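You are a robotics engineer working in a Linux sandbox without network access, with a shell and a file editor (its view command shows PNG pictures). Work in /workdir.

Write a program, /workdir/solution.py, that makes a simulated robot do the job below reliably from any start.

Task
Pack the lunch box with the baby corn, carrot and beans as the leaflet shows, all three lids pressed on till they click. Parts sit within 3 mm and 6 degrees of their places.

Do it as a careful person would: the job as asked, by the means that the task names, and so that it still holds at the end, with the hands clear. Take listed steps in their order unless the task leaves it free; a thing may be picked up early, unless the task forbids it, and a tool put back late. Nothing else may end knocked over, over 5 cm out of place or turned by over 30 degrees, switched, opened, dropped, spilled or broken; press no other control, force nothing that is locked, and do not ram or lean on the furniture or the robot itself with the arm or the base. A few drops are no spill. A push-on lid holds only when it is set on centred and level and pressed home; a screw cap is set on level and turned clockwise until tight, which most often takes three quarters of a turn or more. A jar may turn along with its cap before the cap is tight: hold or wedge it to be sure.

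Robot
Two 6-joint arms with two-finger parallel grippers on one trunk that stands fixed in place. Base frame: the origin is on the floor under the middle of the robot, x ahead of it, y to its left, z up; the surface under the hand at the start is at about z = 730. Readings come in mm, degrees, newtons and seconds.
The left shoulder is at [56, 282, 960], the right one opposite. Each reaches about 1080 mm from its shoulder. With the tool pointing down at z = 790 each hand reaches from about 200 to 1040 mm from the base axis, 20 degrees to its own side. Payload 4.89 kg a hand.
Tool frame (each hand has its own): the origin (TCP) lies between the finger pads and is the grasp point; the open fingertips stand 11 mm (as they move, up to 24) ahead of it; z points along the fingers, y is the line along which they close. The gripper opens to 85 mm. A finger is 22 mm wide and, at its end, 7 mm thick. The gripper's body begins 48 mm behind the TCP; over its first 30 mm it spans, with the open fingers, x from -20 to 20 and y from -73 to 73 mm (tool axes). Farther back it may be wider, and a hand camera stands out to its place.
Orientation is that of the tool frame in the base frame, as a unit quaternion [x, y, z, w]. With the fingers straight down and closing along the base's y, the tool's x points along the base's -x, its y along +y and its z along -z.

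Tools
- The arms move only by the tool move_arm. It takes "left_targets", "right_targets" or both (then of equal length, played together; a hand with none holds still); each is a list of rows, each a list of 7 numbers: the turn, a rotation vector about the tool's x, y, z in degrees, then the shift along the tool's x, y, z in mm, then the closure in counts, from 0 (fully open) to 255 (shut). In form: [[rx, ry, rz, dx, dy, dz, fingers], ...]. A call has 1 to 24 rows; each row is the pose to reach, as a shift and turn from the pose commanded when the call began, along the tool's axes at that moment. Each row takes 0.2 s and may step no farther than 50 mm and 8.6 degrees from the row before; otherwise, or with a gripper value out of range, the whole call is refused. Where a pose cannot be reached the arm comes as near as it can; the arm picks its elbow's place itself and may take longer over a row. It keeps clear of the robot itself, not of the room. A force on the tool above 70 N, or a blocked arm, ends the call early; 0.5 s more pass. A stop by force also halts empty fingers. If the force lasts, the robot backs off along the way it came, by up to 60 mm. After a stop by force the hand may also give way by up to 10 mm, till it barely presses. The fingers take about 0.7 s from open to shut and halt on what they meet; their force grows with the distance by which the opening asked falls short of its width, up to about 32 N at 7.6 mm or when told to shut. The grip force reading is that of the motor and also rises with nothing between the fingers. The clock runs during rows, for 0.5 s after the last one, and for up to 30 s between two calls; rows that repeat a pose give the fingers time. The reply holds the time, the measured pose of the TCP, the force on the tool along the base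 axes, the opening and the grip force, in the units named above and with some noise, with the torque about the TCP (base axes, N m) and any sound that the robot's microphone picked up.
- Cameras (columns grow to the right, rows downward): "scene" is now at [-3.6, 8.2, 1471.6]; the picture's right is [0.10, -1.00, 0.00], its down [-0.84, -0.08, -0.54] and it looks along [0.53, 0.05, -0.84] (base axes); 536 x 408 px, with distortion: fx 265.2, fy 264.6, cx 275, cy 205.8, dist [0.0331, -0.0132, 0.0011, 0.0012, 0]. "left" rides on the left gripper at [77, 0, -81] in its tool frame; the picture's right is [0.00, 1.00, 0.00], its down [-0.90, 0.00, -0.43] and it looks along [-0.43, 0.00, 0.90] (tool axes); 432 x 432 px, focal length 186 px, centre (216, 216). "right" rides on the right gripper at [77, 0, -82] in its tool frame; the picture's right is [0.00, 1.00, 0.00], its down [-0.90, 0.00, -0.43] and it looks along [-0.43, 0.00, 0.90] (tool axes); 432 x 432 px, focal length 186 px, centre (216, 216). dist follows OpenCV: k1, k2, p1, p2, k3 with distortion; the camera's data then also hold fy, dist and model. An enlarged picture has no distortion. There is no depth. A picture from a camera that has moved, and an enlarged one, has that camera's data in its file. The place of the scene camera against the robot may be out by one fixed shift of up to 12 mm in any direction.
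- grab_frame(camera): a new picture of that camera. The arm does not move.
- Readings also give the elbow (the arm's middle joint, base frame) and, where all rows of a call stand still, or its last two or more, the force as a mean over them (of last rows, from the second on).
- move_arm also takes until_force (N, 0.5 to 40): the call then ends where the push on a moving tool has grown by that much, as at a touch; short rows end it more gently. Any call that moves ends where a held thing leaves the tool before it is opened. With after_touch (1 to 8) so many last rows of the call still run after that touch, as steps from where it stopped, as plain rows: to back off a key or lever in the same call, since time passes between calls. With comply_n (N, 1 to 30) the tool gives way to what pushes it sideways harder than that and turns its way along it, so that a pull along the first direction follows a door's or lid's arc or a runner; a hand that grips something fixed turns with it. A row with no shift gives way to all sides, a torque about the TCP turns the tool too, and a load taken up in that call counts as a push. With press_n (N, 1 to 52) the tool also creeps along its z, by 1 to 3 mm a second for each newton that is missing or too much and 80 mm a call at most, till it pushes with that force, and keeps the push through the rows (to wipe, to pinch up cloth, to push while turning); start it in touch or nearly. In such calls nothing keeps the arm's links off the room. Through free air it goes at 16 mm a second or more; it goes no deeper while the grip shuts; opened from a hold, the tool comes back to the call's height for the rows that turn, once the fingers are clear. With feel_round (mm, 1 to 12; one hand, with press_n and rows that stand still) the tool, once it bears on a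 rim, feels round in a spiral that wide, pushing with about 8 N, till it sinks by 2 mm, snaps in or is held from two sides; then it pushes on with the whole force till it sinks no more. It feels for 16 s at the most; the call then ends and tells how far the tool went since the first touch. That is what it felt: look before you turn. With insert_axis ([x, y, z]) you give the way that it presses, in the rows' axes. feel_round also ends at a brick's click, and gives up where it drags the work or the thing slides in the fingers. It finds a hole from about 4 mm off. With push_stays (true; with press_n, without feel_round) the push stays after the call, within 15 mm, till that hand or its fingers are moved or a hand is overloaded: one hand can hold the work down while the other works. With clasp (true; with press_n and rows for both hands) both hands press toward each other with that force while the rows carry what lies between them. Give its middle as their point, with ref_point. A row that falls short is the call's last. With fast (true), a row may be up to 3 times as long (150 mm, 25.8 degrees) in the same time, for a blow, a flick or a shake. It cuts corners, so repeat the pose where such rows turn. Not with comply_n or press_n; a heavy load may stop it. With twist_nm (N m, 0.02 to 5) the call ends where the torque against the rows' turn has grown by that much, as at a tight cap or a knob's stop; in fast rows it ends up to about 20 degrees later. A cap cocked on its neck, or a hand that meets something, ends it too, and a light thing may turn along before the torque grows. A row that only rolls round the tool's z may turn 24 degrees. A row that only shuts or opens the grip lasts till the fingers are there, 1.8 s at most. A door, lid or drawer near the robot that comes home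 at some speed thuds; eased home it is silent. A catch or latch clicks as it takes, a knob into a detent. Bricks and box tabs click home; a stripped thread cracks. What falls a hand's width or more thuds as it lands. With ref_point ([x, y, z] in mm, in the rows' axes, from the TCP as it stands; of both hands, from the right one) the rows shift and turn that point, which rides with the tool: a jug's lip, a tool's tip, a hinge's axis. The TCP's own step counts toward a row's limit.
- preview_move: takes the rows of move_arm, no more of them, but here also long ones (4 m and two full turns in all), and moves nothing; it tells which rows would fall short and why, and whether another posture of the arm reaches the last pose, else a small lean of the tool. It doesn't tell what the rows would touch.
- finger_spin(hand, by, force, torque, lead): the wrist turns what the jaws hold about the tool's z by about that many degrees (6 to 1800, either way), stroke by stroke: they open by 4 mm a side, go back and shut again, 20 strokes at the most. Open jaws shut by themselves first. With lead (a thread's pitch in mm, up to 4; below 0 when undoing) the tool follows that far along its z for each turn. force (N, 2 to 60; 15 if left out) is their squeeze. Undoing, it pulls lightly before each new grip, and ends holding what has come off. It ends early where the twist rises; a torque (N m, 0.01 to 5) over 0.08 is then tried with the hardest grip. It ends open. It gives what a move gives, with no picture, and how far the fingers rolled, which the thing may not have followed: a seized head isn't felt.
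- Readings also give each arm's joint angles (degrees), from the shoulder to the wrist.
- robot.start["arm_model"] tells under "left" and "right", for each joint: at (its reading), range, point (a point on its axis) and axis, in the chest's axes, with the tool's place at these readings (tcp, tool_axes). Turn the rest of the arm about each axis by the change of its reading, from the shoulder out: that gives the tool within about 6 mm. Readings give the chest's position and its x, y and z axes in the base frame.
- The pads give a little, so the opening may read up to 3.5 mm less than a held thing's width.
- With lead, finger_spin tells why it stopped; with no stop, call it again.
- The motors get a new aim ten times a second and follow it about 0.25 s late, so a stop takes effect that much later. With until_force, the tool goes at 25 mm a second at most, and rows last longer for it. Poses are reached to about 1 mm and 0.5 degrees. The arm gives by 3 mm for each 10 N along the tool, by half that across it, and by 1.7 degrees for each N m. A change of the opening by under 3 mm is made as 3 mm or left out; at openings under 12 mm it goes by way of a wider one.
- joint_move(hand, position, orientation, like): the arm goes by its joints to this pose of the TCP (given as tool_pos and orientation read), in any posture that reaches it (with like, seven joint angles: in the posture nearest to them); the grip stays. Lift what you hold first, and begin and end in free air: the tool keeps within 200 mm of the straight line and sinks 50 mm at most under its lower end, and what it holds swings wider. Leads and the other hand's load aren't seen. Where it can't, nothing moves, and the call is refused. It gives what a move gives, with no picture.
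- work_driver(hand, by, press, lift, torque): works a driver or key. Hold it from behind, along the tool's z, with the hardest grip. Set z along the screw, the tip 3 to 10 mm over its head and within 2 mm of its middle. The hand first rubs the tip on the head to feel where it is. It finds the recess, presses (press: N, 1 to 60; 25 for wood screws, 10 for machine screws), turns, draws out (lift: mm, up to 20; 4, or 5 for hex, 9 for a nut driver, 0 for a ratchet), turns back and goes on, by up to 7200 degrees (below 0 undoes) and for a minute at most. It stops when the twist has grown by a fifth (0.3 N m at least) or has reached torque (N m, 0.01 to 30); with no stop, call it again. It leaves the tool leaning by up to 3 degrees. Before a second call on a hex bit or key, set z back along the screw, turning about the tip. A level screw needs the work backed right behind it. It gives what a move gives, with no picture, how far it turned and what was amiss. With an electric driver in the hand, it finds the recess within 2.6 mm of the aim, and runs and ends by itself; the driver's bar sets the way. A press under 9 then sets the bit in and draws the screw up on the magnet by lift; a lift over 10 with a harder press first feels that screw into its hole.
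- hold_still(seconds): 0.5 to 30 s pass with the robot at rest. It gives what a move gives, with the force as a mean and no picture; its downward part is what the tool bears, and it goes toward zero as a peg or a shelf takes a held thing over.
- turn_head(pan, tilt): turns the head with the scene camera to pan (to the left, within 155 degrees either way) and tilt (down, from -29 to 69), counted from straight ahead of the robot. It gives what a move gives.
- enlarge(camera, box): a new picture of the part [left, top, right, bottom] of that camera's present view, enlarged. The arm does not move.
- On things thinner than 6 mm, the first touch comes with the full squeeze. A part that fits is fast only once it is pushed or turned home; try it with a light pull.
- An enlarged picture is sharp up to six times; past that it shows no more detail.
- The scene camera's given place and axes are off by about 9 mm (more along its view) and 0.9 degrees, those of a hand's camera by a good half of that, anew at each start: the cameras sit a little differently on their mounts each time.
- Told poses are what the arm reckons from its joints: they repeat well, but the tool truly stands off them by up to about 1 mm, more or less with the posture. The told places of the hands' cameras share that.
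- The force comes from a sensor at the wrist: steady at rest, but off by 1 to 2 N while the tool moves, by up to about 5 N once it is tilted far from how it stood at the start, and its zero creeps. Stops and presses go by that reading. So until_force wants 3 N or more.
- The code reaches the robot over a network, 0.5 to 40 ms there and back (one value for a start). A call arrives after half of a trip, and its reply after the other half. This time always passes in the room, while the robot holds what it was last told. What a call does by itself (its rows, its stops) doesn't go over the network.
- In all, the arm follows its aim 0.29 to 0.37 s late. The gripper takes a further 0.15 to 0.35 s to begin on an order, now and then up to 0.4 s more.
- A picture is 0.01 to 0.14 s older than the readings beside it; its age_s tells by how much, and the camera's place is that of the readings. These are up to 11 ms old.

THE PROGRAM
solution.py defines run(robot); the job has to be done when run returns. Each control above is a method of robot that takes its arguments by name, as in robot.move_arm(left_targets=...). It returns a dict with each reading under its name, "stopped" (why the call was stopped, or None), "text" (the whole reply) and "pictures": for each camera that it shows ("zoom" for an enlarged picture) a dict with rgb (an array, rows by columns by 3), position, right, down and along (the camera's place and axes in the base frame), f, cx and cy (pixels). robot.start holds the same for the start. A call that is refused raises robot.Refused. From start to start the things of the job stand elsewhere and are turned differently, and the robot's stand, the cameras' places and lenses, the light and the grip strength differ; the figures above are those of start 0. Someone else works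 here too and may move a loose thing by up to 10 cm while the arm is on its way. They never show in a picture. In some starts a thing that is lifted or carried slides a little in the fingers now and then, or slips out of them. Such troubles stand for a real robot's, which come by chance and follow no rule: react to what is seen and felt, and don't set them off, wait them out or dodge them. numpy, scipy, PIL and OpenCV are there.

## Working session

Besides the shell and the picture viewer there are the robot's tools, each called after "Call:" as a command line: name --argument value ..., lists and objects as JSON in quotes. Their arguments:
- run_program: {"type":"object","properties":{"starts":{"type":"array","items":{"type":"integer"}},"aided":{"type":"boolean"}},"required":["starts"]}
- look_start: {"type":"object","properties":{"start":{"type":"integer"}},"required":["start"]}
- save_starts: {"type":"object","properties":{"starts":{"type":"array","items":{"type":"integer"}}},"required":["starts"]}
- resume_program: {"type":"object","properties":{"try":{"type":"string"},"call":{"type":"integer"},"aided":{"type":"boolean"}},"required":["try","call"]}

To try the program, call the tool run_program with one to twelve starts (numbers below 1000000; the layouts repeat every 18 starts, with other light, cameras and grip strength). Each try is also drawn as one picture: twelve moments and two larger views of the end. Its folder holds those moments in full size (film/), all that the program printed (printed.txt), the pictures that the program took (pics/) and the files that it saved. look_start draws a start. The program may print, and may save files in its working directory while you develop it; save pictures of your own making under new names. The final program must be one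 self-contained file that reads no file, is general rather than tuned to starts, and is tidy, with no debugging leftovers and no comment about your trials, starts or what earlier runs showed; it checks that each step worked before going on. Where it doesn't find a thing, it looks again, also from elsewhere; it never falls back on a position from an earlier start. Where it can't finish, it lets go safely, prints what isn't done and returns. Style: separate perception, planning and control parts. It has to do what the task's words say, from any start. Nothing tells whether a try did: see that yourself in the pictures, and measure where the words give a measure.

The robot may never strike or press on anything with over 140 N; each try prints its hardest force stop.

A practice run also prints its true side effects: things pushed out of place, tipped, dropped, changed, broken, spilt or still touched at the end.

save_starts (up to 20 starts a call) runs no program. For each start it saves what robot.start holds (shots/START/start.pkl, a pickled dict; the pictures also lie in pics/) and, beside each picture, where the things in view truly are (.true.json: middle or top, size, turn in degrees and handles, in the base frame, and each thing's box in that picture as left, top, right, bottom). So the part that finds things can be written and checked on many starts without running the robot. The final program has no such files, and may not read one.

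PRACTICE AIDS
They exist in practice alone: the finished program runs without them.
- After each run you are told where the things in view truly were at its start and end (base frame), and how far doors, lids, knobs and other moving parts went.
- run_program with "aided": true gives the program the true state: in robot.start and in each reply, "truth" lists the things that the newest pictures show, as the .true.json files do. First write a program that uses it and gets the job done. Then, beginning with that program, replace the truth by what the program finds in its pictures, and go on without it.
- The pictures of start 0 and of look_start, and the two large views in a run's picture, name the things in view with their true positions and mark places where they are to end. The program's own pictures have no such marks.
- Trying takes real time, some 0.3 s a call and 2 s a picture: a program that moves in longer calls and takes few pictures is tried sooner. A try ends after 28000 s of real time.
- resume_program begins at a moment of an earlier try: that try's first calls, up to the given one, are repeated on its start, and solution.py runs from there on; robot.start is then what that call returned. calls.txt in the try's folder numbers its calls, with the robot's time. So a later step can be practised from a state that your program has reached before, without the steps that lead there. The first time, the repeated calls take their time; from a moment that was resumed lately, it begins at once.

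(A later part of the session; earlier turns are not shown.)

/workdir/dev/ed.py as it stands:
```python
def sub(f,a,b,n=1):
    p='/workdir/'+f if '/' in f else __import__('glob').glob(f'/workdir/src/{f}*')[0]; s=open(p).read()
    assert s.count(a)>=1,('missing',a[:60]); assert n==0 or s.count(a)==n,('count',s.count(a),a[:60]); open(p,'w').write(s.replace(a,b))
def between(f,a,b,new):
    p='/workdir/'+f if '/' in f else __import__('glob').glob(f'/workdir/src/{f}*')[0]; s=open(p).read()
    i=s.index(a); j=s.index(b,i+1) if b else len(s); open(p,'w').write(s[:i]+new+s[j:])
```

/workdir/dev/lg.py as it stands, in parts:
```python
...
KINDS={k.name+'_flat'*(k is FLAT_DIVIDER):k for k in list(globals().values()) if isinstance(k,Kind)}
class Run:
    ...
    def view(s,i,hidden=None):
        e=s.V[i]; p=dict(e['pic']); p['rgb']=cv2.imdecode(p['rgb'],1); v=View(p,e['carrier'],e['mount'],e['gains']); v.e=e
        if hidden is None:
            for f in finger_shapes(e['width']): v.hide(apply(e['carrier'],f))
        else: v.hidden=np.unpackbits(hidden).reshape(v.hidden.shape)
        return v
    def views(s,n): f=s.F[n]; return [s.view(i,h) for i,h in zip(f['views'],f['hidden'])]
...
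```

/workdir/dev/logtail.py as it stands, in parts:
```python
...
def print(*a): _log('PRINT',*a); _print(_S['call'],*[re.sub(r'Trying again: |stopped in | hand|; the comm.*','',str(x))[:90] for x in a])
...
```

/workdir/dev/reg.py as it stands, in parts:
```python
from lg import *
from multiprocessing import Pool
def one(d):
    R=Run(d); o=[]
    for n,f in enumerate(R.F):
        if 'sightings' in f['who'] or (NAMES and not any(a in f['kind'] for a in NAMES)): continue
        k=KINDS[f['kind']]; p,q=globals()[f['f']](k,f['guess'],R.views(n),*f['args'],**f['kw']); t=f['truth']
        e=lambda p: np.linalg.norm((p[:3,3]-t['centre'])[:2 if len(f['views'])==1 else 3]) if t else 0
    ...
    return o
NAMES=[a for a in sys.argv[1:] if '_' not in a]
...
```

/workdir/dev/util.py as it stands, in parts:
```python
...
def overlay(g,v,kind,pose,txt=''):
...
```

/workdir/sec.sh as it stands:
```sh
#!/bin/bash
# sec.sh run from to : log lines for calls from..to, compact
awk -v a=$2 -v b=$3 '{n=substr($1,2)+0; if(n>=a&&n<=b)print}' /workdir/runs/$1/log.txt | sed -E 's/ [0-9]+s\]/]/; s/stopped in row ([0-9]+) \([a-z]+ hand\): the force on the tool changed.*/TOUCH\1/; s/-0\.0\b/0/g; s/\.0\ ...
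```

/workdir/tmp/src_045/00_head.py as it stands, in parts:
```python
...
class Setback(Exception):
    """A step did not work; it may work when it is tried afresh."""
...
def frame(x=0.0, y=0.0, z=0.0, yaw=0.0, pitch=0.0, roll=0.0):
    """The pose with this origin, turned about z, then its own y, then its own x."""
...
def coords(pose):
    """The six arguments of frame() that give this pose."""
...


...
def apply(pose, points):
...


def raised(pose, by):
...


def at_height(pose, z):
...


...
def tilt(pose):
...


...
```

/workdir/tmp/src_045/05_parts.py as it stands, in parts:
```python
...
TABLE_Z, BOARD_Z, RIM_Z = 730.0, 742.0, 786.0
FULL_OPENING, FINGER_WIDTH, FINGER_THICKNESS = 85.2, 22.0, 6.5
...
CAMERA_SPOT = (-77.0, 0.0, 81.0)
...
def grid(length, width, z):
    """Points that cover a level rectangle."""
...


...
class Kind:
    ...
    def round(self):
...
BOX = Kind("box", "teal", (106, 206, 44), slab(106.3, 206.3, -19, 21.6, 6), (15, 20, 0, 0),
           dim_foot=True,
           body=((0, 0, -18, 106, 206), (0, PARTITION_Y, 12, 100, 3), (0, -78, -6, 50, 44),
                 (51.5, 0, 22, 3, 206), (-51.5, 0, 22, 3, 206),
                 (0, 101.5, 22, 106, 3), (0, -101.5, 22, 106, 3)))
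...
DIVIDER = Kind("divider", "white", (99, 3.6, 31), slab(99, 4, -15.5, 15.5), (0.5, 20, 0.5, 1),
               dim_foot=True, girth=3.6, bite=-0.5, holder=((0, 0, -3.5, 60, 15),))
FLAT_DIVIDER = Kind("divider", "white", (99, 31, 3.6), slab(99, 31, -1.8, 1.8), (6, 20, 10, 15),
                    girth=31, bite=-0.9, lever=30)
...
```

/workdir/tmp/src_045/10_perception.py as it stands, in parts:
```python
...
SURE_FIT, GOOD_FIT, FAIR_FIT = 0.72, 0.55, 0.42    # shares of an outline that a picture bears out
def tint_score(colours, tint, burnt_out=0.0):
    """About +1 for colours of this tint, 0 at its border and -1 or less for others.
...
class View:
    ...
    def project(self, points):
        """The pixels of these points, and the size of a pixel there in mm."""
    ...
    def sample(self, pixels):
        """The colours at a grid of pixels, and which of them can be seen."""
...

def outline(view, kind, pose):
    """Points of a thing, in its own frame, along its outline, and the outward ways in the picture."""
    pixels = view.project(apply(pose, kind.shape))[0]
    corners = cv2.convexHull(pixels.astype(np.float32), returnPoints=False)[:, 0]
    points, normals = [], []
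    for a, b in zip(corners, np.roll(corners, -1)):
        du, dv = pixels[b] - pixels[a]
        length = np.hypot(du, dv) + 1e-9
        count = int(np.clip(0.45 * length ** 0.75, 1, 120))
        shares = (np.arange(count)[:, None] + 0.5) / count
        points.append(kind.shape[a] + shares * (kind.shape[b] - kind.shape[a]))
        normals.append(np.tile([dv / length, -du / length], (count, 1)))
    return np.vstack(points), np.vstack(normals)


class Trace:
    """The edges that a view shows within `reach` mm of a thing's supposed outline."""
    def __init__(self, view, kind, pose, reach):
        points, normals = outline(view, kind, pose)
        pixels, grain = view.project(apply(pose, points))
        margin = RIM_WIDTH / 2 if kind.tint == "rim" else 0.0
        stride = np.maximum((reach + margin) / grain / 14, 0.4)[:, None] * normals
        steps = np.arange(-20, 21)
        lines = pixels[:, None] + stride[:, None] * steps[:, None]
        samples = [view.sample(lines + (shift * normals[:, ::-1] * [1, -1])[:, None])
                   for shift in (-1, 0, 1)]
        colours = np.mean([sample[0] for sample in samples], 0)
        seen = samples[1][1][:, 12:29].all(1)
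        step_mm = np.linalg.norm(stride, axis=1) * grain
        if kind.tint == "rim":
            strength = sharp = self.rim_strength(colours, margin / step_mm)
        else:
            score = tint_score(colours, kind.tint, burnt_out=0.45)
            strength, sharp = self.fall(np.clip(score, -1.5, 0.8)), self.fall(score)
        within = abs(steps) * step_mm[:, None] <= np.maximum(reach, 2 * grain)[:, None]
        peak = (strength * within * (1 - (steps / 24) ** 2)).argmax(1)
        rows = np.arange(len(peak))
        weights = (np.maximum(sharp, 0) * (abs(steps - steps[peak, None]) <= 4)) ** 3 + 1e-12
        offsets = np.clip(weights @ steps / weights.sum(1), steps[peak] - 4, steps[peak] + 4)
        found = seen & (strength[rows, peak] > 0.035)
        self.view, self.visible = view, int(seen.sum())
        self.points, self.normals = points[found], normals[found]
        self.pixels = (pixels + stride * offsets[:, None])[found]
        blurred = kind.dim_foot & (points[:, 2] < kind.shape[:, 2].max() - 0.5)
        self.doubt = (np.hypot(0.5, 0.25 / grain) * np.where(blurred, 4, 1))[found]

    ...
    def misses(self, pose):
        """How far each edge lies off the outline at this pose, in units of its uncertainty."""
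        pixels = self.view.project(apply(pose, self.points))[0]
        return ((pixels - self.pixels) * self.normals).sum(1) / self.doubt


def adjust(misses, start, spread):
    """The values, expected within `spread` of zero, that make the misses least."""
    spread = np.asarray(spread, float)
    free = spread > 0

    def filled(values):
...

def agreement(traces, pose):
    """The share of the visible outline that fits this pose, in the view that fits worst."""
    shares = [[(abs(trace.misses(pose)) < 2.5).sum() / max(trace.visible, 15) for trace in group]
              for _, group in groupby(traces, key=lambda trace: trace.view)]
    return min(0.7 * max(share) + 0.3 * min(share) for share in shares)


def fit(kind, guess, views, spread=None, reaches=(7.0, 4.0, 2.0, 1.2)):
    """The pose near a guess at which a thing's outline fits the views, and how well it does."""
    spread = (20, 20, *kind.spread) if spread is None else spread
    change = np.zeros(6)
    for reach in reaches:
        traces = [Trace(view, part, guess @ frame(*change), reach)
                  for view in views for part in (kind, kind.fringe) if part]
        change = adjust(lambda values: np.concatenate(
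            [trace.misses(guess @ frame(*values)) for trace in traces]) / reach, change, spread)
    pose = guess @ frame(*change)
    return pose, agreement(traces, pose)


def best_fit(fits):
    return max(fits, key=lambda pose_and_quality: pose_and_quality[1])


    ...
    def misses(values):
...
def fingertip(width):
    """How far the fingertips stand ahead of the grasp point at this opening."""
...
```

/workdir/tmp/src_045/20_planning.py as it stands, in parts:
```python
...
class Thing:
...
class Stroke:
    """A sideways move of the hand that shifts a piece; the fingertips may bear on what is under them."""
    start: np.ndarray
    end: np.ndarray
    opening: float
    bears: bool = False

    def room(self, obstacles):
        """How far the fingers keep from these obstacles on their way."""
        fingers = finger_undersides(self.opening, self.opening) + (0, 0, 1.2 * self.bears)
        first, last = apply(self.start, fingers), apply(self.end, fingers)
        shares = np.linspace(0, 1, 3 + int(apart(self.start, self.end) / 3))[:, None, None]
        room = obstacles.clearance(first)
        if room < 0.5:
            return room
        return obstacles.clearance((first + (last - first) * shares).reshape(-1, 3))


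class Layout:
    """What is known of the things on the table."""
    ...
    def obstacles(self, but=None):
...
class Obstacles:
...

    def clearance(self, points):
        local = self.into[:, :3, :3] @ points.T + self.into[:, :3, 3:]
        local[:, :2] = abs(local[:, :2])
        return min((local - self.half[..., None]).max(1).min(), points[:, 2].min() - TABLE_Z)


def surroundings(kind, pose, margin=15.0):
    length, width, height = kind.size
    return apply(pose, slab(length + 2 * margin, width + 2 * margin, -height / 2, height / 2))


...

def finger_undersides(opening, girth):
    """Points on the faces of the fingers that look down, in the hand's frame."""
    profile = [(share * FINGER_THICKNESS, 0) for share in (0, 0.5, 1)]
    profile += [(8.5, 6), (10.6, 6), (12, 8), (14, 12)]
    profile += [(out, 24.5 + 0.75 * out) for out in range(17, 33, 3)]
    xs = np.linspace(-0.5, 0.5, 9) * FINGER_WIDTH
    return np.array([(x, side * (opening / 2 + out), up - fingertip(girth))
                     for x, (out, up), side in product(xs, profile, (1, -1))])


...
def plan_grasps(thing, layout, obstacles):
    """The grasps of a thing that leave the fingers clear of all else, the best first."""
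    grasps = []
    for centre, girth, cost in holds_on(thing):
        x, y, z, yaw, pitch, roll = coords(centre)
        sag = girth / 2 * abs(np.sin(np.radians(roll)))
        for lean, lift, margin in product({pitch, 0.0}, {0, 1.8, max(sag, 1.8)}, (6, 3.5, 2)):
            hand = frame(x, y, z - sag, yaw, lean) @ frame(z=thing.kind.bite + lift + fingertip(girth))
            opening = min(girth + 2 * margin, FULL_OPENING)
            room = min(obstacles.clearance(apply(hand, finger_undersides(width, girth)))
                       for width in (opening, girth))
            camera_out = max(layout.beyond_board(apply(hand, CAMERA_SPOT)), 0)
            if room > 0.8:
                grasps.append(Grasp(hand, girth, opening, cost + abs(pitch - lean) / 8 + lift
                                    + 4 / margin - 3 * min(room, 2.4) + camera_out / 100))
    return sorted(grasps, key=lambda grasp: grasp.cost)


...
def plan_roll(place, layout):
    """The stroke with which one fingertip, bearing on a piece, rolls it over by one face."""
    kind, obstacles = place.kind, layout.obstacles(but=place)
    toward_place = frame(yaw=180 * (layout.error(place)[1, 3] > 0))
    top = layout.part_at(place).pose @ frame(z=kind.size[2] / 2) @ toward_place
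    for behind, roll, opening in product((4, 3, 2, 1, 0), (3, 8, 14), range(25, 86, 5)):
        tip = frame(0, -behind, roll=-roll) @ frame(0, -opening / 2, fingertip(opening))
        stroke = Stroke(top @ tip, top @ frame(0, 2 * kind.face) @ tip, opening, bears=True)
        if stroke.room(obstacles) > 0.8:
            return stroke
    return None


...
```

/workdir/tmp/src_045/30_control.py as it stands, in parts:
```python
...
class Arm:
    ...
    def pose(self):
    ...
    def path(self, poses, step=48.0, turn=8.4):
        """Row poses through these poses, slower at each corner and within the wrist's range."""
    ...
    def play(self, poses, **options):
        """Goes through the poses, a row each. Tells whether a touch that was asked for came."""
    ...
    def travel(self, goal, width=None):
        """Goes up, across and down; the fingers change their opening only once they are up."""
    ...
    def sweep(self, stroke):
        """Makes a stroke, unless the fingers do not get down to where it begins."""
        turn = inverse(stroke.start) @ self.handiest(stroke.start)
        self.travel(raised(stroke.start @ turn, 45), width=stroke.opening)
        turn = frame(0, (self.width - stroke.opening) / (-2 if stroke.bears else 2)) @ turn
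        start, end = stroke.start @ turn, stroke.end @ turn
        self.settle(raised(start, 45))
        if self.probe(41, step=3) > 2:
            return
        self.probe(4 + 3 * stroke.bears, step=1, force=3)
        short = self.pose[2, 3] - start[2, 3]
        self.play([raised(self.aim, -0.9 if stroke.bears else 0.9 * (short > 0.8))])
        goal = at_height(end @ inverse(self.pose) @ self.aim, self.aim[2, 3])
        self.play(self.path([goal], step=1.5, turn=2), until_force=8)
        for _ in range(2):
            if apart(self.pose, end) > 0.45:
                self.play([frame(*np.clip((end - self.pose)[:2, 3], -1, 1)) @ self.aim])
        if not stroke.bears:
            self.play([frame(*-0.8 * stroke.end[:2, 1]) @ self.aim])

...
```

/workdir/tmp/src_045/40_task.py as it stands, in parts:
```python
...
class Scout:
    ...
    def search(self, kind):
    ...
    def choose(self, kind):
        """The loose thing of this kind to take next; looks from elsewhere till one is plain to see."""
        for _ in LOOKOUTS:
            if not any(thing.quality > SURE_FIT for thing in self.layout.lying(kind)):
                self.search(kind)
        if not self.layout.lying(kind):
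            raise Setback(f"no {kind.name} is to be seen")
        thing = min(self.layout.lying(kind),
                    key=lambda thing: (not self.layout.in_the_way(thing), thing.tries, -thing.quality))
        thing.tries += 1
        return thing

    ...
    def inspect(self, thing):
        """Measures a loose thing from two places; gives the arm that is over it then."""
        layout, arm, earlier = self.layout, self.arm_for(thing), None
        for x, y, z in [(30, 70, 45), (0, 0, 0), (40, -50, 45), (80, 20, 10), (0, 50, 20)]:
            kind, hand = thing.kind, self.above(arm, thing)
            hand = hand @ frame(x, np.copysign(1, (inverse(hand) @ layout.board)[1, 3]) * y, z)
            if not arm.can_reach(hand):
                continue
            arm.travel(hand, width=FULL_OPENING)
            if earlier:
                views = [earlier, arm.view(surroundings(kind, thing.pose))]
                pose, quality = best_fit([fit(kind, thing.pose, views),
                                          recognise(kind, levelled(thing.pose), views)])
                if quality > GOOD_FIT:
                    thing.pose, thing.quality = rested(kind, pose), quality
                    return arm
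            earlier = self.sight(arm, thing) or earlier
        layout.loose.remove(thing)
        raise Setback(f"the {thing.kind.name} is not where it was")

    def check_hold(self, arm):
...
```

Call:
resume_program --try "045_start124" --call 204 --aided true

```text
start 124: the program ran to its end; ended at 555 s after 275 calls; force stops 0; side effects: none; picture: runs/048_start124/film.png
truly, at the start (base frame, mm): divider middle [647.0, 55.0, 757.0], turned 0.0 degrees; divider middle [647.0, -95.0, 757.0], turned 0.0 degrees; baby corn cob middle [735.0, 355.0, 745.0], turned 18.0 degrees; carrot baton middle [495.0, 379.0, 748.0], turned 30.0 degrees; trimmed bean middle [648.0, 397.0, 743.0], turned 72.0 degrees; baby corn cob middle [663.0, 195.0, 749.0], turned 123.0 degrees; carrot baton middle [410.0, 8.0, 748.0], turned -141.0 degrees; trimmed bean middle [644.0, 278.0, 747.0], turned -5.0 degrees; baby corn cob middle [566.0, 146.0, 749.0], turned -103.0 degrees; carrot baton middle [409.0, 104.0, 748.0], turned -14.0 degrees; trimmed bean middle [539.0, 303.0, 747.0], turned 119.0 degrees; sauce pot middle [401.0, -91.0, 753.0], turned 76.0 degrees; short chopstick middle [415.0, -295.0, 754.0], turned -90.0 degrees; short chopstick middle [455.0, -295.0, 754.0], turned -90.0 degrees; sauce pot lid middle [503.0, -270.0, 748.0], turned -90.0 degrees; lunch box lid middle [674.0, -383.0, 752.0], turned 72.0 degrees
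truly, at the end (base frame, mm): divider middle [520.0, -11.0, 761.0], turned 89.0 degrees; divider middle [521.0, 39.0, 761.0], turned -91.0 degrees; baby corn cob middle [521.0, 64.0, 753.0], turned 1.0 degrees; carrot baton middle [495.0, 379.0, 748.0], turned 31.0 degrees; trimmed bean middle [648.0, 398.0, 743.0], turned 71.0 degrees; baby corn cob middle [523.0, 87.0, 753.0], turned -2.0 degrees; carrot baton middle [410.0, 8.0, 748.0], turned -141.0 degrees; trimmed bean middle [644.0, 278.0, 747.0], turned -5.0 degrees; baby corn cob middle [566.0, 146.0, 749.0], turned -103.0 degrees; carrot baton middle [409.0, 104.0, 748.0], turned -14.0 degrees; trimmed bean middle [539.0, 303.0, 747.0], turned 119.0 degrees; sauce pot middle [401.0, -91.0, 753.0], turned 76.0 degrees; short chopstick middle [415.0, -295.0, 754.0], turned -90.0 degrees; short chopstick middle [455.0, -295.0, 754.0], turned -90.0 degrees; sauce pot lid middle [503.0, -270.0, 748.0], turned -90.0 degrees; lunch box lid middle [674.0, -383.0, 752.0], turned 72.0 degrees
29 s3g->29 | 29 s5g->29 | 29 s5g->29 | 29 s5g->35 | 35 s8->34 | 34 s8->33 | 33 s8->33 | 33 s6->39 | 39 s8->40 | 40 s8->34 | 34 s8->34 | 34 s6->41 | 41 s8->35 | 35 s8->35 | 35 s8->35 | 35 s12->42 | 42 s8->42 | 42 s8->36 | 36 s8->36 | 36 s12->43 | 43 s8->43 | 43 s8->38 | 38 s8->38 | 38 s40->46 | 46 s8->46 | 46 s8->46 | 46 s8->46 | 46 s40->54 | 54 s8->54 | 54 s8->49 | 49 s8->50 | 50 s4g->60 | 60 s8->60 | 60 s8->54 | 54 s8->54 | 54 s12g->64 | 64 s8->64 | 64 s8->64 | 64 s8->64
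```

```bash
cd /workdir && cat > dev/slips.py <<'EOF'
import glob,re,collections
C=collections.defaultdict(list); n=0; seen=set()
for d in sorted(glob.glob('runs/0[234]*/log.txt')):
    if d[5:8] in ('039','040','041','042','043'): continue
    kind=None
    for l in open(d):
        if '=====' in l: kind=re.search(r'===== (.*?) \[',l)[1]
        if re.search(r'fetch/grip',l): n+=1
        if 'held thing left' in l and 'PRINT' not in l and 'press' not in l:
            key=(d[9:],kind,l.split()[3])
            if key not in seen: seen.add(key); C[l.split()[3]].append(kind.replace('baby ','').replace('sauce ','')+':'+d[5:8]+d[14:-8])
print(n)
for k,v in C.items(): print(k,len(v),' '.join(v))
EOF
python dev/slips.py; ./sec.sh 045_start124 1002 1024 150 | grep -v -E "settle |travel" | sed -E 's/T \[[^]]*\] //' | head -24
```

```text
1115
put/travel/move 12 divider:0244 divider:03014 divider:03017 pot:03017 box lid:03017 divider:03325 divider:035102 bean:035103 divider:035108 carrot:044113 divider:044117 divider:045135
fetch/grip 2 bean:0266 bean:035103
put/lay_aside/travel/move 1 corn:044117
put/seat/move 1 divider:045125
[1002] fit #517 inspect box lid [664.8,-412,752.3,72.2,0,0] d [-0.1,0.4,0.5,-0.1,0.1,-0.3] q 0.64
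[1002] recognise #518 inspect box lid [666.7,-406,752.3,72.2,0,0] d [6.2,0.4,0.5,-0.1,0,0] q 0.66
[1003] GRASP box lid [666.7,-406,752.5,72.2,0,0] hold [0,0,-24.1,-180,0,0] 41 -6.5
[1005] r probe 7 [666.6,-406.2,776.8,-107.8,-0.4,0.1] F [-0.1,-0.8,0.4] w 40.9 0.1 
[1006] r grip 1 [666.5,-406.3,776.9,-107.8,-0.4,0.1] F [-0.3,-1,0.2] w 28.7 32.6 
[1009] fit #519 check_hold box lid [403.3,-22.2,821.1,-90.3,-0.5,-0.2] d [0,0.3,0,-0.2,0,0] q 0.58
[1009] fit #520 check_hold box lid [403.3,-22.2,820.6,-90.4,-0.5,-0.2] d [0,0.3,-0.5,-0.2,0,0] q 0.58
[1009] fit #521 check_hold box lid [403.3,-22.5,820.8,-90.4,-0.2,-0.2] d [0.2,0.3,-0.3,-0.2,0.3,0] q 0.58
[1010] fit #522 check_base/measure box [523.1,-20.6,764,0,0,0] d [-0.5,0.6,0,0,0,0] q 1
[1010] fit #523 check_base/measure box [523.1,-20.6,764,0,0,0] d [-0.5,0.6,0,0,0,0] q 1
[1011] r seat 5 [523,-20.2,846,90.2,-0.5,-0.2] F [-0.7,-1.1,-0.7] w 28.7 32.6 
[1012] r seat/probe 5 [523,-20.3,829.1,90.2,-0.5,0] F [0,-0.9,-0.6] w 28.7 32.7 
[1012] SETTLE 0 [-0.04,-0.14,0.2,0,-0.1,0] [-0.04,-0.14,0.2,0,-0.1,0]
[1013] r seat/probe 10 [523.1,-20.4,820.3,90.2,-0.1,0.2] F [0.4,-0.6,0.4] w 28.7 31.6 TOUCH9
[1014] r seat/probe 4 [523.1,-20.5,820.6,90.2,-0.3,0.2] F [-0.4,-0.8,1.8] w 28.7 33 TOUCH3
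[1015] r seat/rub 23 [523,-20.4,820,90.2,0,0.2] F [0.7,-2.6,2.3] w 28.7 33.1 
[1016] r seat/probe 4 [523,-19.9,818.3,90.2,0,0.2] F [0.5,-0.9,1] w 28.7 32.9 TOUCH4
[1017] r let_go/grip 1 [522.8,-20.1,818.1,90.2,-0.5,0.2] F [-0.1,-0.6,0.2] w 33.3 0.1 
[1020] fit #524 check/check_part/check_base/measure shut box [522.9,-19.5,764,0,0,0] d [-0.2,1.1,0,0,0,0] q 0.71
[1020] fit #525 check/check_part/check_base/measure shut box [522.9,-19.5,764,0,0,0] d [-0.2,1.1,0,0,0,0] q 0.69
[1021] fit #526 check/check_part/measure box lid [522.9,-19.6,791.5,90,0,0] d [0,0,0,0,0,0] q 0.76
[1021] fit #527 check/check_part/measure box lid [522.9,-19.5,791.5,90,0,0] d [0,0,0,0,0,0] q 0.77
[1023] r press_home/probe 10 [522.8,-19.6,814.1,90.2,0.1,-0.1] F [0,-0.6,1.2] w 44.6 1 TOUCH10
[1024] r press_home/press 1 [522.9,-19.5,814,90.2,0.1,-0.1] F [-0.5,-0.9,4.7] w 44.9 0.8 
```

```bash
cd /workdir/dev && python lg.py 045_start124 517 518 519 524
```

```text
(no output)
```

View /workdir/tmp/a.png

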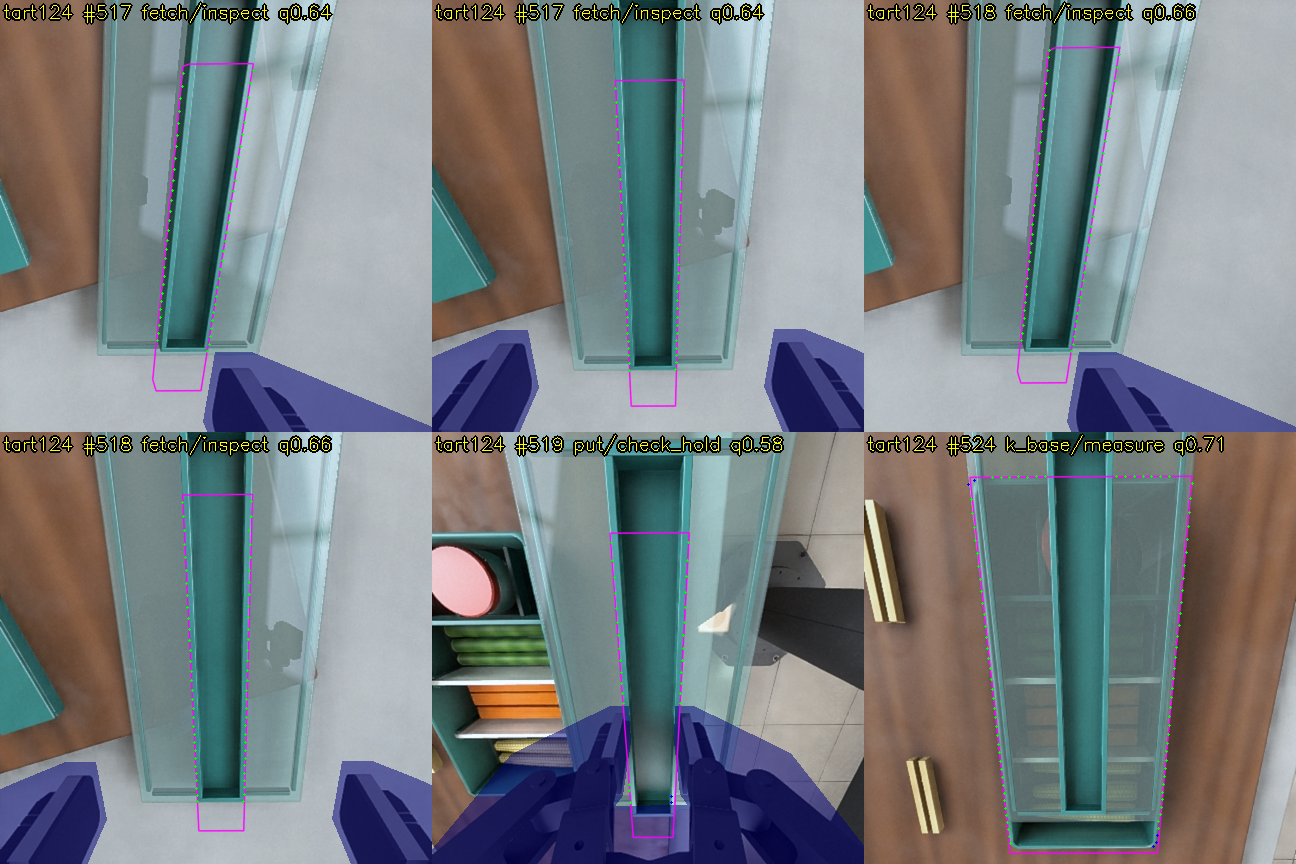

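```bash
cd /workdir && grep -E "(NOTE|identify.*) box lid" runs/045_start124/log.txt | cut -c1-170; cd dev; cat > s6.py <<'EOF'
from lg import *
from multiprocessing import Pool
def ends(view,kind,pose):
    best=0; vis=0
    for part in (kind,kind.fringe):
        if not part: continue
        t=Trace(view,part,pose,1.2); ax=int(np.argmax(part.size[:2])); half=part.shape[:,ax].max()
        P,N=outline(view,part,pose); px=view.project(apply(pose,P))[0]; seen=view.sample(px[None])[1][0]
        ok=abs(t.misses(pose))<2.5
        for s in (1,-1):
            n=(s*P[:,ax]>half-.01); v=(n&seen).sum(); vis=max(vis,v)
            best=max(best,(ok&(s*t.points[:,ax]>half-.01)).sum()/max(n.sum(),1))
    return best,vis
def one(d):
    R=Run(d); o=[]
    for n,f in enumerate(R.F):
        k=KINDS.get(f['kind'])
        if k.round or f['q']<.42 or (f['f']=='recognise' and 'sightings' in f['who']): continue
        E=[ends(v,k,f['pose']) for v in R.views(n)]
        o.append((d[:3]+'_'+d[9:],n,f['kind'],f['who'].split('/')[-1],round(float(f['q']),2),round(float(max(e[0] for e in E)),2),int(max(e[1] for e in E))))
    return o
D=[d.split('/')[-1] for a in sys.argv[1:] for d in sorted(glob.glob(f'../runs/{a}*')) if '125' not in d]
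O=sum(Pool(2).map(one,D),[]); G={}
for o in O: G.setdefault(o[2:4],[]).append(o)
for k,v in sorted(G.items()):
    lo=sorted([o for o in v if o[5]<.4],key=lambda o:-o[4])
    if lo: print(k,len(v),len(lo),' '.join(f'{o[0]}#{o[1]}:q{o[4]}/{o[5]}' for o in lo[:5]))
EOF
python s6.py 044_ 045_
```

```text
[28 25s] identify #48 survey/sightings box lid [674.4, -383.6, 752.5, 72.3, -0.2, 0.9] d [0.3, -0.3, 0.0, -0.2, -0.2, 0.9] q 0.98
[70 68s] NOTE box lid [[674.0, -384.0, 752.0, 72.0]] of [([674.0, -384.0], 0.98), ([557.0, -294.0], 0.36)]
[999 1511s] identify #516 fetch/inspect/sight/matches box lid [665.2, -412.1, 751.8, 72.2, -0.1, 0.3] d [6.2, 0.3, -0.7, -2.8, -0.1, 0.3] q 0.65
[1098 1645s] identify #532 fetch/inspect/sight/matches box lid [528.2, -41.7, 794.7, 89.7, 0.5, -0.3] d [1.3, -1.3, 3.2, -0.3, 0.5, -0.3] q 0.87
('baby corn', 'check_hold') 207 1 044_118#229:q0.81/0.08
('baby corn', 'find_row') 456 1 044_123#228:q0.44/0.11
('baby corn', 'sightings') 101 3 045_128#104:q0.8/0.0 045_134#105:q0.59/0.38 044_123#244:q0.55/0.0
('box', 'measure') 1900 2 044_117#368:q1.0/0.37 044_117#369:q1.0/0.37
('box lid', 'check_hold') 75 3 045_124#519:q0.58/0.0 045_124#520:q0.58/0.0 045_124#521:q0.58/0.0
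('box lid', 'inspect') 54 2 045_124#518:q0.66/0.08 045_124#517:q0.64/0.07
('box lid', 'matches') 27 1 045_124#516:q0.65/0.07
('carrot', 'find_row') 237 1 044_113#259:q0.44/0.17
('carrot', 'inspect') 153 1 044_121#281:q0.53/0.36
('carrot', 'matches') 82 4 044_121#280:q0.71/0.2 044_121#344:q0.68/0.18 044_121#290:q0.59/0.14 044_121#293:q0.47/0.14
('carrot', 'sightings') 115 11 044_121#396:q0.68/0.0 044_122#111:q0.68/0.11 044_121#278:q0.67/0.38 044_121#377:q0.67/0.3 044_112#101:q0.64/0.0
('chopstick', 'check_hold') 138 5 045_131#383:q0.89/0.0 044_113#389:q0.87/0.0 044_113#400:q0.87/0.0 045_131#382:q0.86/0.0 044_113#388:q0.84/0.0
('divider', 'sightings') 143 24 045_126#96:q0.68/0.33 044_118#96:q0.67/0.25 044_115#108:q0.65/0.33 045_128#92:q0.64/0.14 044_122#10:q0.61/0.33
('divider_flat', 'matches') 57 4 044_121#151:q0.72/0.2 045_134#161:q0.46/0.35 044_114#154:q0.42/0.38 045_133#150:q0.42/0.38
('shut box', 'measure') 50 50 044_112#365:q1.0/0.0 044_112#366:q1.0/0.0 044_113#381:q1.0/0.0 044_113#382:q1.0/0.0 044_114#377:q1.0/0.0
```

```bash
cd /workdir/dev && diff -rq ../tmp/src_045 ../src; cat > e49.py <<'EOF'
from ed import *
# ends must fit
sub('10','''        self.view, self.visible = view, int(seen.sum())
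''','''        at_end = (abs(points[:, 0]) > kind.shape[:, 0].max() - 0.5) & (not kind.round)
        self.view, self.found, self.ends = view, found[seen], (np.sign(points[:, 0]) * at_end)[seen]
''')
sub('10','''        return ((pixels - self.pixels) * self.normals).sum(1) / self.doubt
''','''        return ((pixels - self.pixels) * self.normals).sum(1) / self.doubt

    def hits(self, pose):
        """Which of the outline's visible points fit this pose."""
        hits = self.found.copy()
        hits[self.found] = abs(self.misses(pose)) < 2.5
        return hits
''')
between('10','def agreement(','def fit(','''def agreement(traces, pose):
    """The share of the visible outline that fits this pose, in the view that fits worst.

    Long sides fit wherever a thing lies along them, so it counts for less unless an end fits too.
    """
    shares = [[trace.hits(pose).sum() / max(len(trace.found), 15) for trace in group]
              for _, group in groupby(traces, key=lambda trace: trace.view)]
    ends = [np.concatenate([trace.hits(pose)[trace.ends == side] for trace in traces]) for side in (1, -1)]
    best_end = max((hits.mean() for hits in ends if len(hits) > 2), default=1.0)
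    return min(0.7 * max(share) + 0.3 * min(share) for share in shares) * min(0.6 + 1.6 * best_end, 1)


''')
# brisk rolls
sub('20','''    """A sideways move of the hand that shifts a piece; the fingertips may bear on what is under them."""
''','''    """A sideways move of the hand that shifts a piece."""
''')
sub('20','''    bears: bool = False
''','''    bears: bool = False     # the fingertips bear on what is under them
    brisk: bool = False     # slow fingertips would only slide over it
''')
sub('20','opening, bears=True)','opening, bears=True, brisk=True)')
sub('30','''        self.play(self.path([goal], step=1.5, turn=2), until_force=8)
''','''        if stroke.brisk:
            self.play(self.path([goal], step=8))
            return
        self.play(self.path([goal], step=1.5, turn=2), until_force=8)
''')
# fallen divider
sub('10','''def outline(view''','''def detect_fallen(views, around, is_free):
    """Rough poses of a divider that lies any way up: those at which all views show it white."""
    cell, shape = 3.0, (110, 120, 40)
    corner = around @ frame(-165, -180, -27)
    points = apply(corner, cell * np.moveaxis(np.indices(shape), 0, -1).reshape(shape[0], -1, 3))
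    white = np.mean([tint_score(view.sample(view.project(points)[0])[0], "white") > 0 for view in views], 0)
    free = np.array([is_free(layer) for layer in points])
    hull = ndimage.gaussian_filter((white ** 4 * free).reshape(shape), 0.5)
    middles, plate = np.argwhere(hull > 0.6)[::2], grid(90, 24, 0)[::3] / cell
    found = []
    for angles in product(range(0, 180, 10), range(-45, 46, 9), range(-60, 91, 30)) if len(middles) else ():
        turn = frame(0, 0, 0, *angles)
        scores = ndimage.map_coordinates(hull, (middles[:, None] + apply(turn, plate)).T, order=0).mean(0)
        found.append((scores.max(), corner @ frame(*cell * middles[scores.argmax()]) @ turn))
    return [pose for _, pose in sorted(found, key=lambda match: -match[0])[:8]]


def outline(view''')
between('20','    def clearance(self, points):','def surroundings','''    def distances(self, points):
        local = self.into[:, :3, :3] @ points.T + self.into[:, :3, 3:]
        local[:, :2] = abs(local[:, :2])
        return np.minimum((local - self.half[..., None]).max(1).min(0), points[:, 2] - TABLE_Z)

    def clearance(self, points):
        return self.distances(points).min()


''')
EOF
python e49.py; cat > s7.py <<'EOF'
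from lg import *
import time
R=Run('045_start125'); L=Layout(); L.box=frame(622,-70.4,764,.1); L.board=frame(652,-70,736); O=L.obstacles()
V=[R.view(i) for i in (86,94,100,107)]
t=time.time(); P=detect_fallen(V,L.box,lambda p:O.distances(p)>0); print(time.time()-t)
F=[fit(FLAT_DIVIDER,p,V,(10,10,10,15,15,15)) for p in P]
for p,(f,q) in zip(P,F): print(coords(p),coords(f),round(q,2))
f,q=best_fit(F); montage([overlay(globals(),v,FLAT_DIVIDER,f) for v in V],4,scale=.8)
EOF
python s7.py; python reg.py 045_start13 044_start11 | cut -c1-200 | grep -v '\[\]$'
```

```text
26.692119598388672
[777.92 -25.13 797.    90.1   -0.    60.  ] [786.3  -18.12 780.36  96.08  -5.75  49.65] 0.0
[771.94 -34.14 806.    90.1   -0.    30.  ] [772.53 -34.12 806.51  90.06   0.02  30.44] 0.0
[771.94 -34.14 818.    90.1  -18.    30.  ] [770.14 -35.18 818.52 102.56 -24.56  22.03] 0.0
[ 748.13 -142.18  761.    100.1    -9.     60.  ] [ 747.38 -144.96  761.89   90.48    0.19   80.71] 0.53
[763.03 -88.15 827.   100.1   -9.    30.  ] [758.84 -88.16 823.41  98.78 -10.05  27.22] 0.0
[777.95 -40.13 803.    90.1    9.    60.  ] [779.85 -41.57 794.45  82.55   9.2   59.56] 0.0
[763.02 -82.15 827.    90.1   -9.    30.  ] [758.57 -83.45 829.39 102.13 -13.88   9.56] 0.0
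[765.97 -52.15 815.   100.1  -18.    30.  ] [765.54 -52.15 814.63 103.39 -15.19  28.7 ] 0.0
('chopstick', 'check_hold') 84 q [0.99 0.97] min [0.84 0.51] err [0. 0.] max [0. 0. 0.] [('31', 382), ('31', 383), ('13', 388), ('13', 389), ('13', 400)]
```

```bash
cd /workdir/dev && cat > e50.py <<'EOF'
from ed import *
between('10','def detect_fallen(','def outline(view','''def detect_fallen(views, box, is_free):
    """Rough poses of a divider that lies any way up in or on the box: all views show white there."""
    cell, shape = 3.0, (64, 100, 30)
    corner = box @ frame(-95, -150, -21)
    points = apply(corner, cell * np.moveaxis(np.indices(shape), 0, -1).reshape(shape[0], -1, 3))
    white = [tint_score(view.sample(view.project(points)[0])[0], "white") > 0 for view in views]
    hull = np.mean(white, 0) ** 4 * [is_free(layer) for layer in points]
    hull = ndimage.gaussian_filter(hull.reshape(shape), 0.5)
    middles, plate = np.argwhere(hull > 0.6), grid(88, 24, 0)[::3] / cell
    if len(middles) < 20:
        return []
    middles, matches = middles[::1 + len(middles) // 800], []
    for angles in product(range(0, 180, 10), range(-45, 46, 9), range(-60, 91, 30)):
        turn = frame(0, 0, 0, *angles)
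        scores = ndimage.map_coordinates(hull, (middles[:, None] + apply(turn, plate)).T, order=0).mean(0)
        matches.append((scores.max(), corner @ frame(*cell * middles[scores.argmax()]) @ turn))
    return [pose for _, pose in sorted(matches, key=lambda match: -match[0])[:10]]


''')
sub('20','''def finger_undersides(''','''def posture_of(plate):
    """The posture that a divider with this pose of its faces comes nearest to, and its pose as such."""
    options = [(DIVIDER if roll % 180 else FLAT_DIVIDER, plate @ frame(roll=roll)) for roll in range(0, 360, 90)]
    return min(options, key=lambda option: tilt(option[1]))


def finger_undersides(''')
between('20','        sag = girth / 2','            opening = min(girth','''        sag = girth / 2 * abs(np.sin(np.radians(roll)))
        aims = [(frame(x, y, z - sag, yaw, lean), abs(pitch - lean) / 8) for lean in {pitch, 0.0}]
        if thing.kind is DIVIDER and abs(roll) > 8:
            aims = [(centre, 0.0)]
        for (aim, effort), lift, margin in product(aims, {0, 1.8, max(sag, 1.8)}, (6, 3.5, 2)):
            hand = aim @ frame(z=thing.kind.bite + lift + fingertip(girth))
''')
sub('20','cost + abs(pitch - lean) / 8 + lift','cost + effort + lift')
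sub('20','for out in range(17, 33, 3)]','for out in range(17, 33, 3)] + [(40, 68)]')
sub('40','''        layout.loose.remove(thing)
        raise Setback(f"the {thing.kind.name} is not where it was")
''','''        if thing.kind in DIVIDER.postures and self.find_fallen(arm, thing):
            return arm
        layout.loose.remove(thing)
        raise Setback(f"the {thing.kind.name} is not where it was")

    def find_fallen(self, arm, divider):
        """Looks into the box from its four corners; tells whether the divider has fallen there."""
        box, obstacles, views = self.layout.box, self.layout.obstacles(but=divider), []
        for x, y in [(-45, 85), (45, 85), (45, -65), (-45, -65)]:
            arm.travel(frame(*apply(box, (x, y, 120))) @ frame(-CAMERA_SPOT[0]), width=FULL_OPENING)
            views.append(arm.view(surroundings(BOX, raised(box, 20), 25)))
        roughs = detect_fallen(views, box, lambda points: obstacles.distances(points) > 0)
        pose, quality = best_fit(fit(FLAT_DIVIDER, rough, views, (10, 10, 10, 15, 15, 15)) for rough in roughs)
        if quality > FAIR_FIT:
            divider.kind, divider.pose = posture_of(pose)
        return quality > FAIR_FIT
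''')
sub('10','''    return max(fits, key=lambda pose_and_quality: pose_and_quality[1])''','''    return max(fits, key=lambda pose_and_quality: pose_and_quality[1], default=(None, 0.0))''')
sub('40','''            raise Setback(f"no {kind.name} is to be seen")
''','''            self.layout.loose.append(Thing(kind, at_height(self.layout.box, kind.resting_z), 0.0))
''')
sub('40','''        """The loose thing of this kind to take next; looks from elsewhere till one is plain to see."""
''','''        """The loose thing of this kind to take next.

        Looks from elsewhere till one is plain to see; if none is, it is to be looked for in the box.
        """
''')
EOF
python e50.py; python s7.py
```

```text
1.621274709701538
[643.93 -28.36 785.    10.1  -45.    90.  ] [646.58 -28.22 787.32   6.61 -35.76  84.22] 0.72
[643.93 -28.36 782.    10.1  -36.    90.  ] [646.58 -28.22 787.3    6.62 -35.71  84.21] 0.72
[643.93 -28.36 782.    10.1  -27.    90.  ] [646.59 -28.21 787.3    6.63 -35.67  84.21] 0.72
[646.93 -28.36 782.    10.1  -18.    90.  ] [646.61 -28.21 787.29   6.64 -35.62  84.2 ] 0.69
[643.93 -28.36 785.     0.1  -36.    90.  ] [646.58 -28.22 787.32   6.61 -35.72  84.2 ] 0.72
[643.93 -28.36 785.     0.1  -27.    90.  ] [646.59 -28.22 787.31   6.62 -35.68  84.19] 0.72
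[649.93 -28.35 788.     0.1  -45.    90.  ] [646.59 -28.22 787.34   6.61 -35.76  84.21] 0.72
[649.93 -28.35 785.     0.1  -18.    90.  ] [646.62 -28.21 787.3    6.63 -35.62  84.18] 0.72
[643.93 -28.36 782.    10.1   -9.    90.  ] [646.63 -28.21 787.27   6.64 -35.53  84.2 ] 0.69
[646.93 -28.36 785.     0.1   -9.    90.  ] [646.63 -28.21 787.28   6.64 -35.49  84.19] 0.72
```

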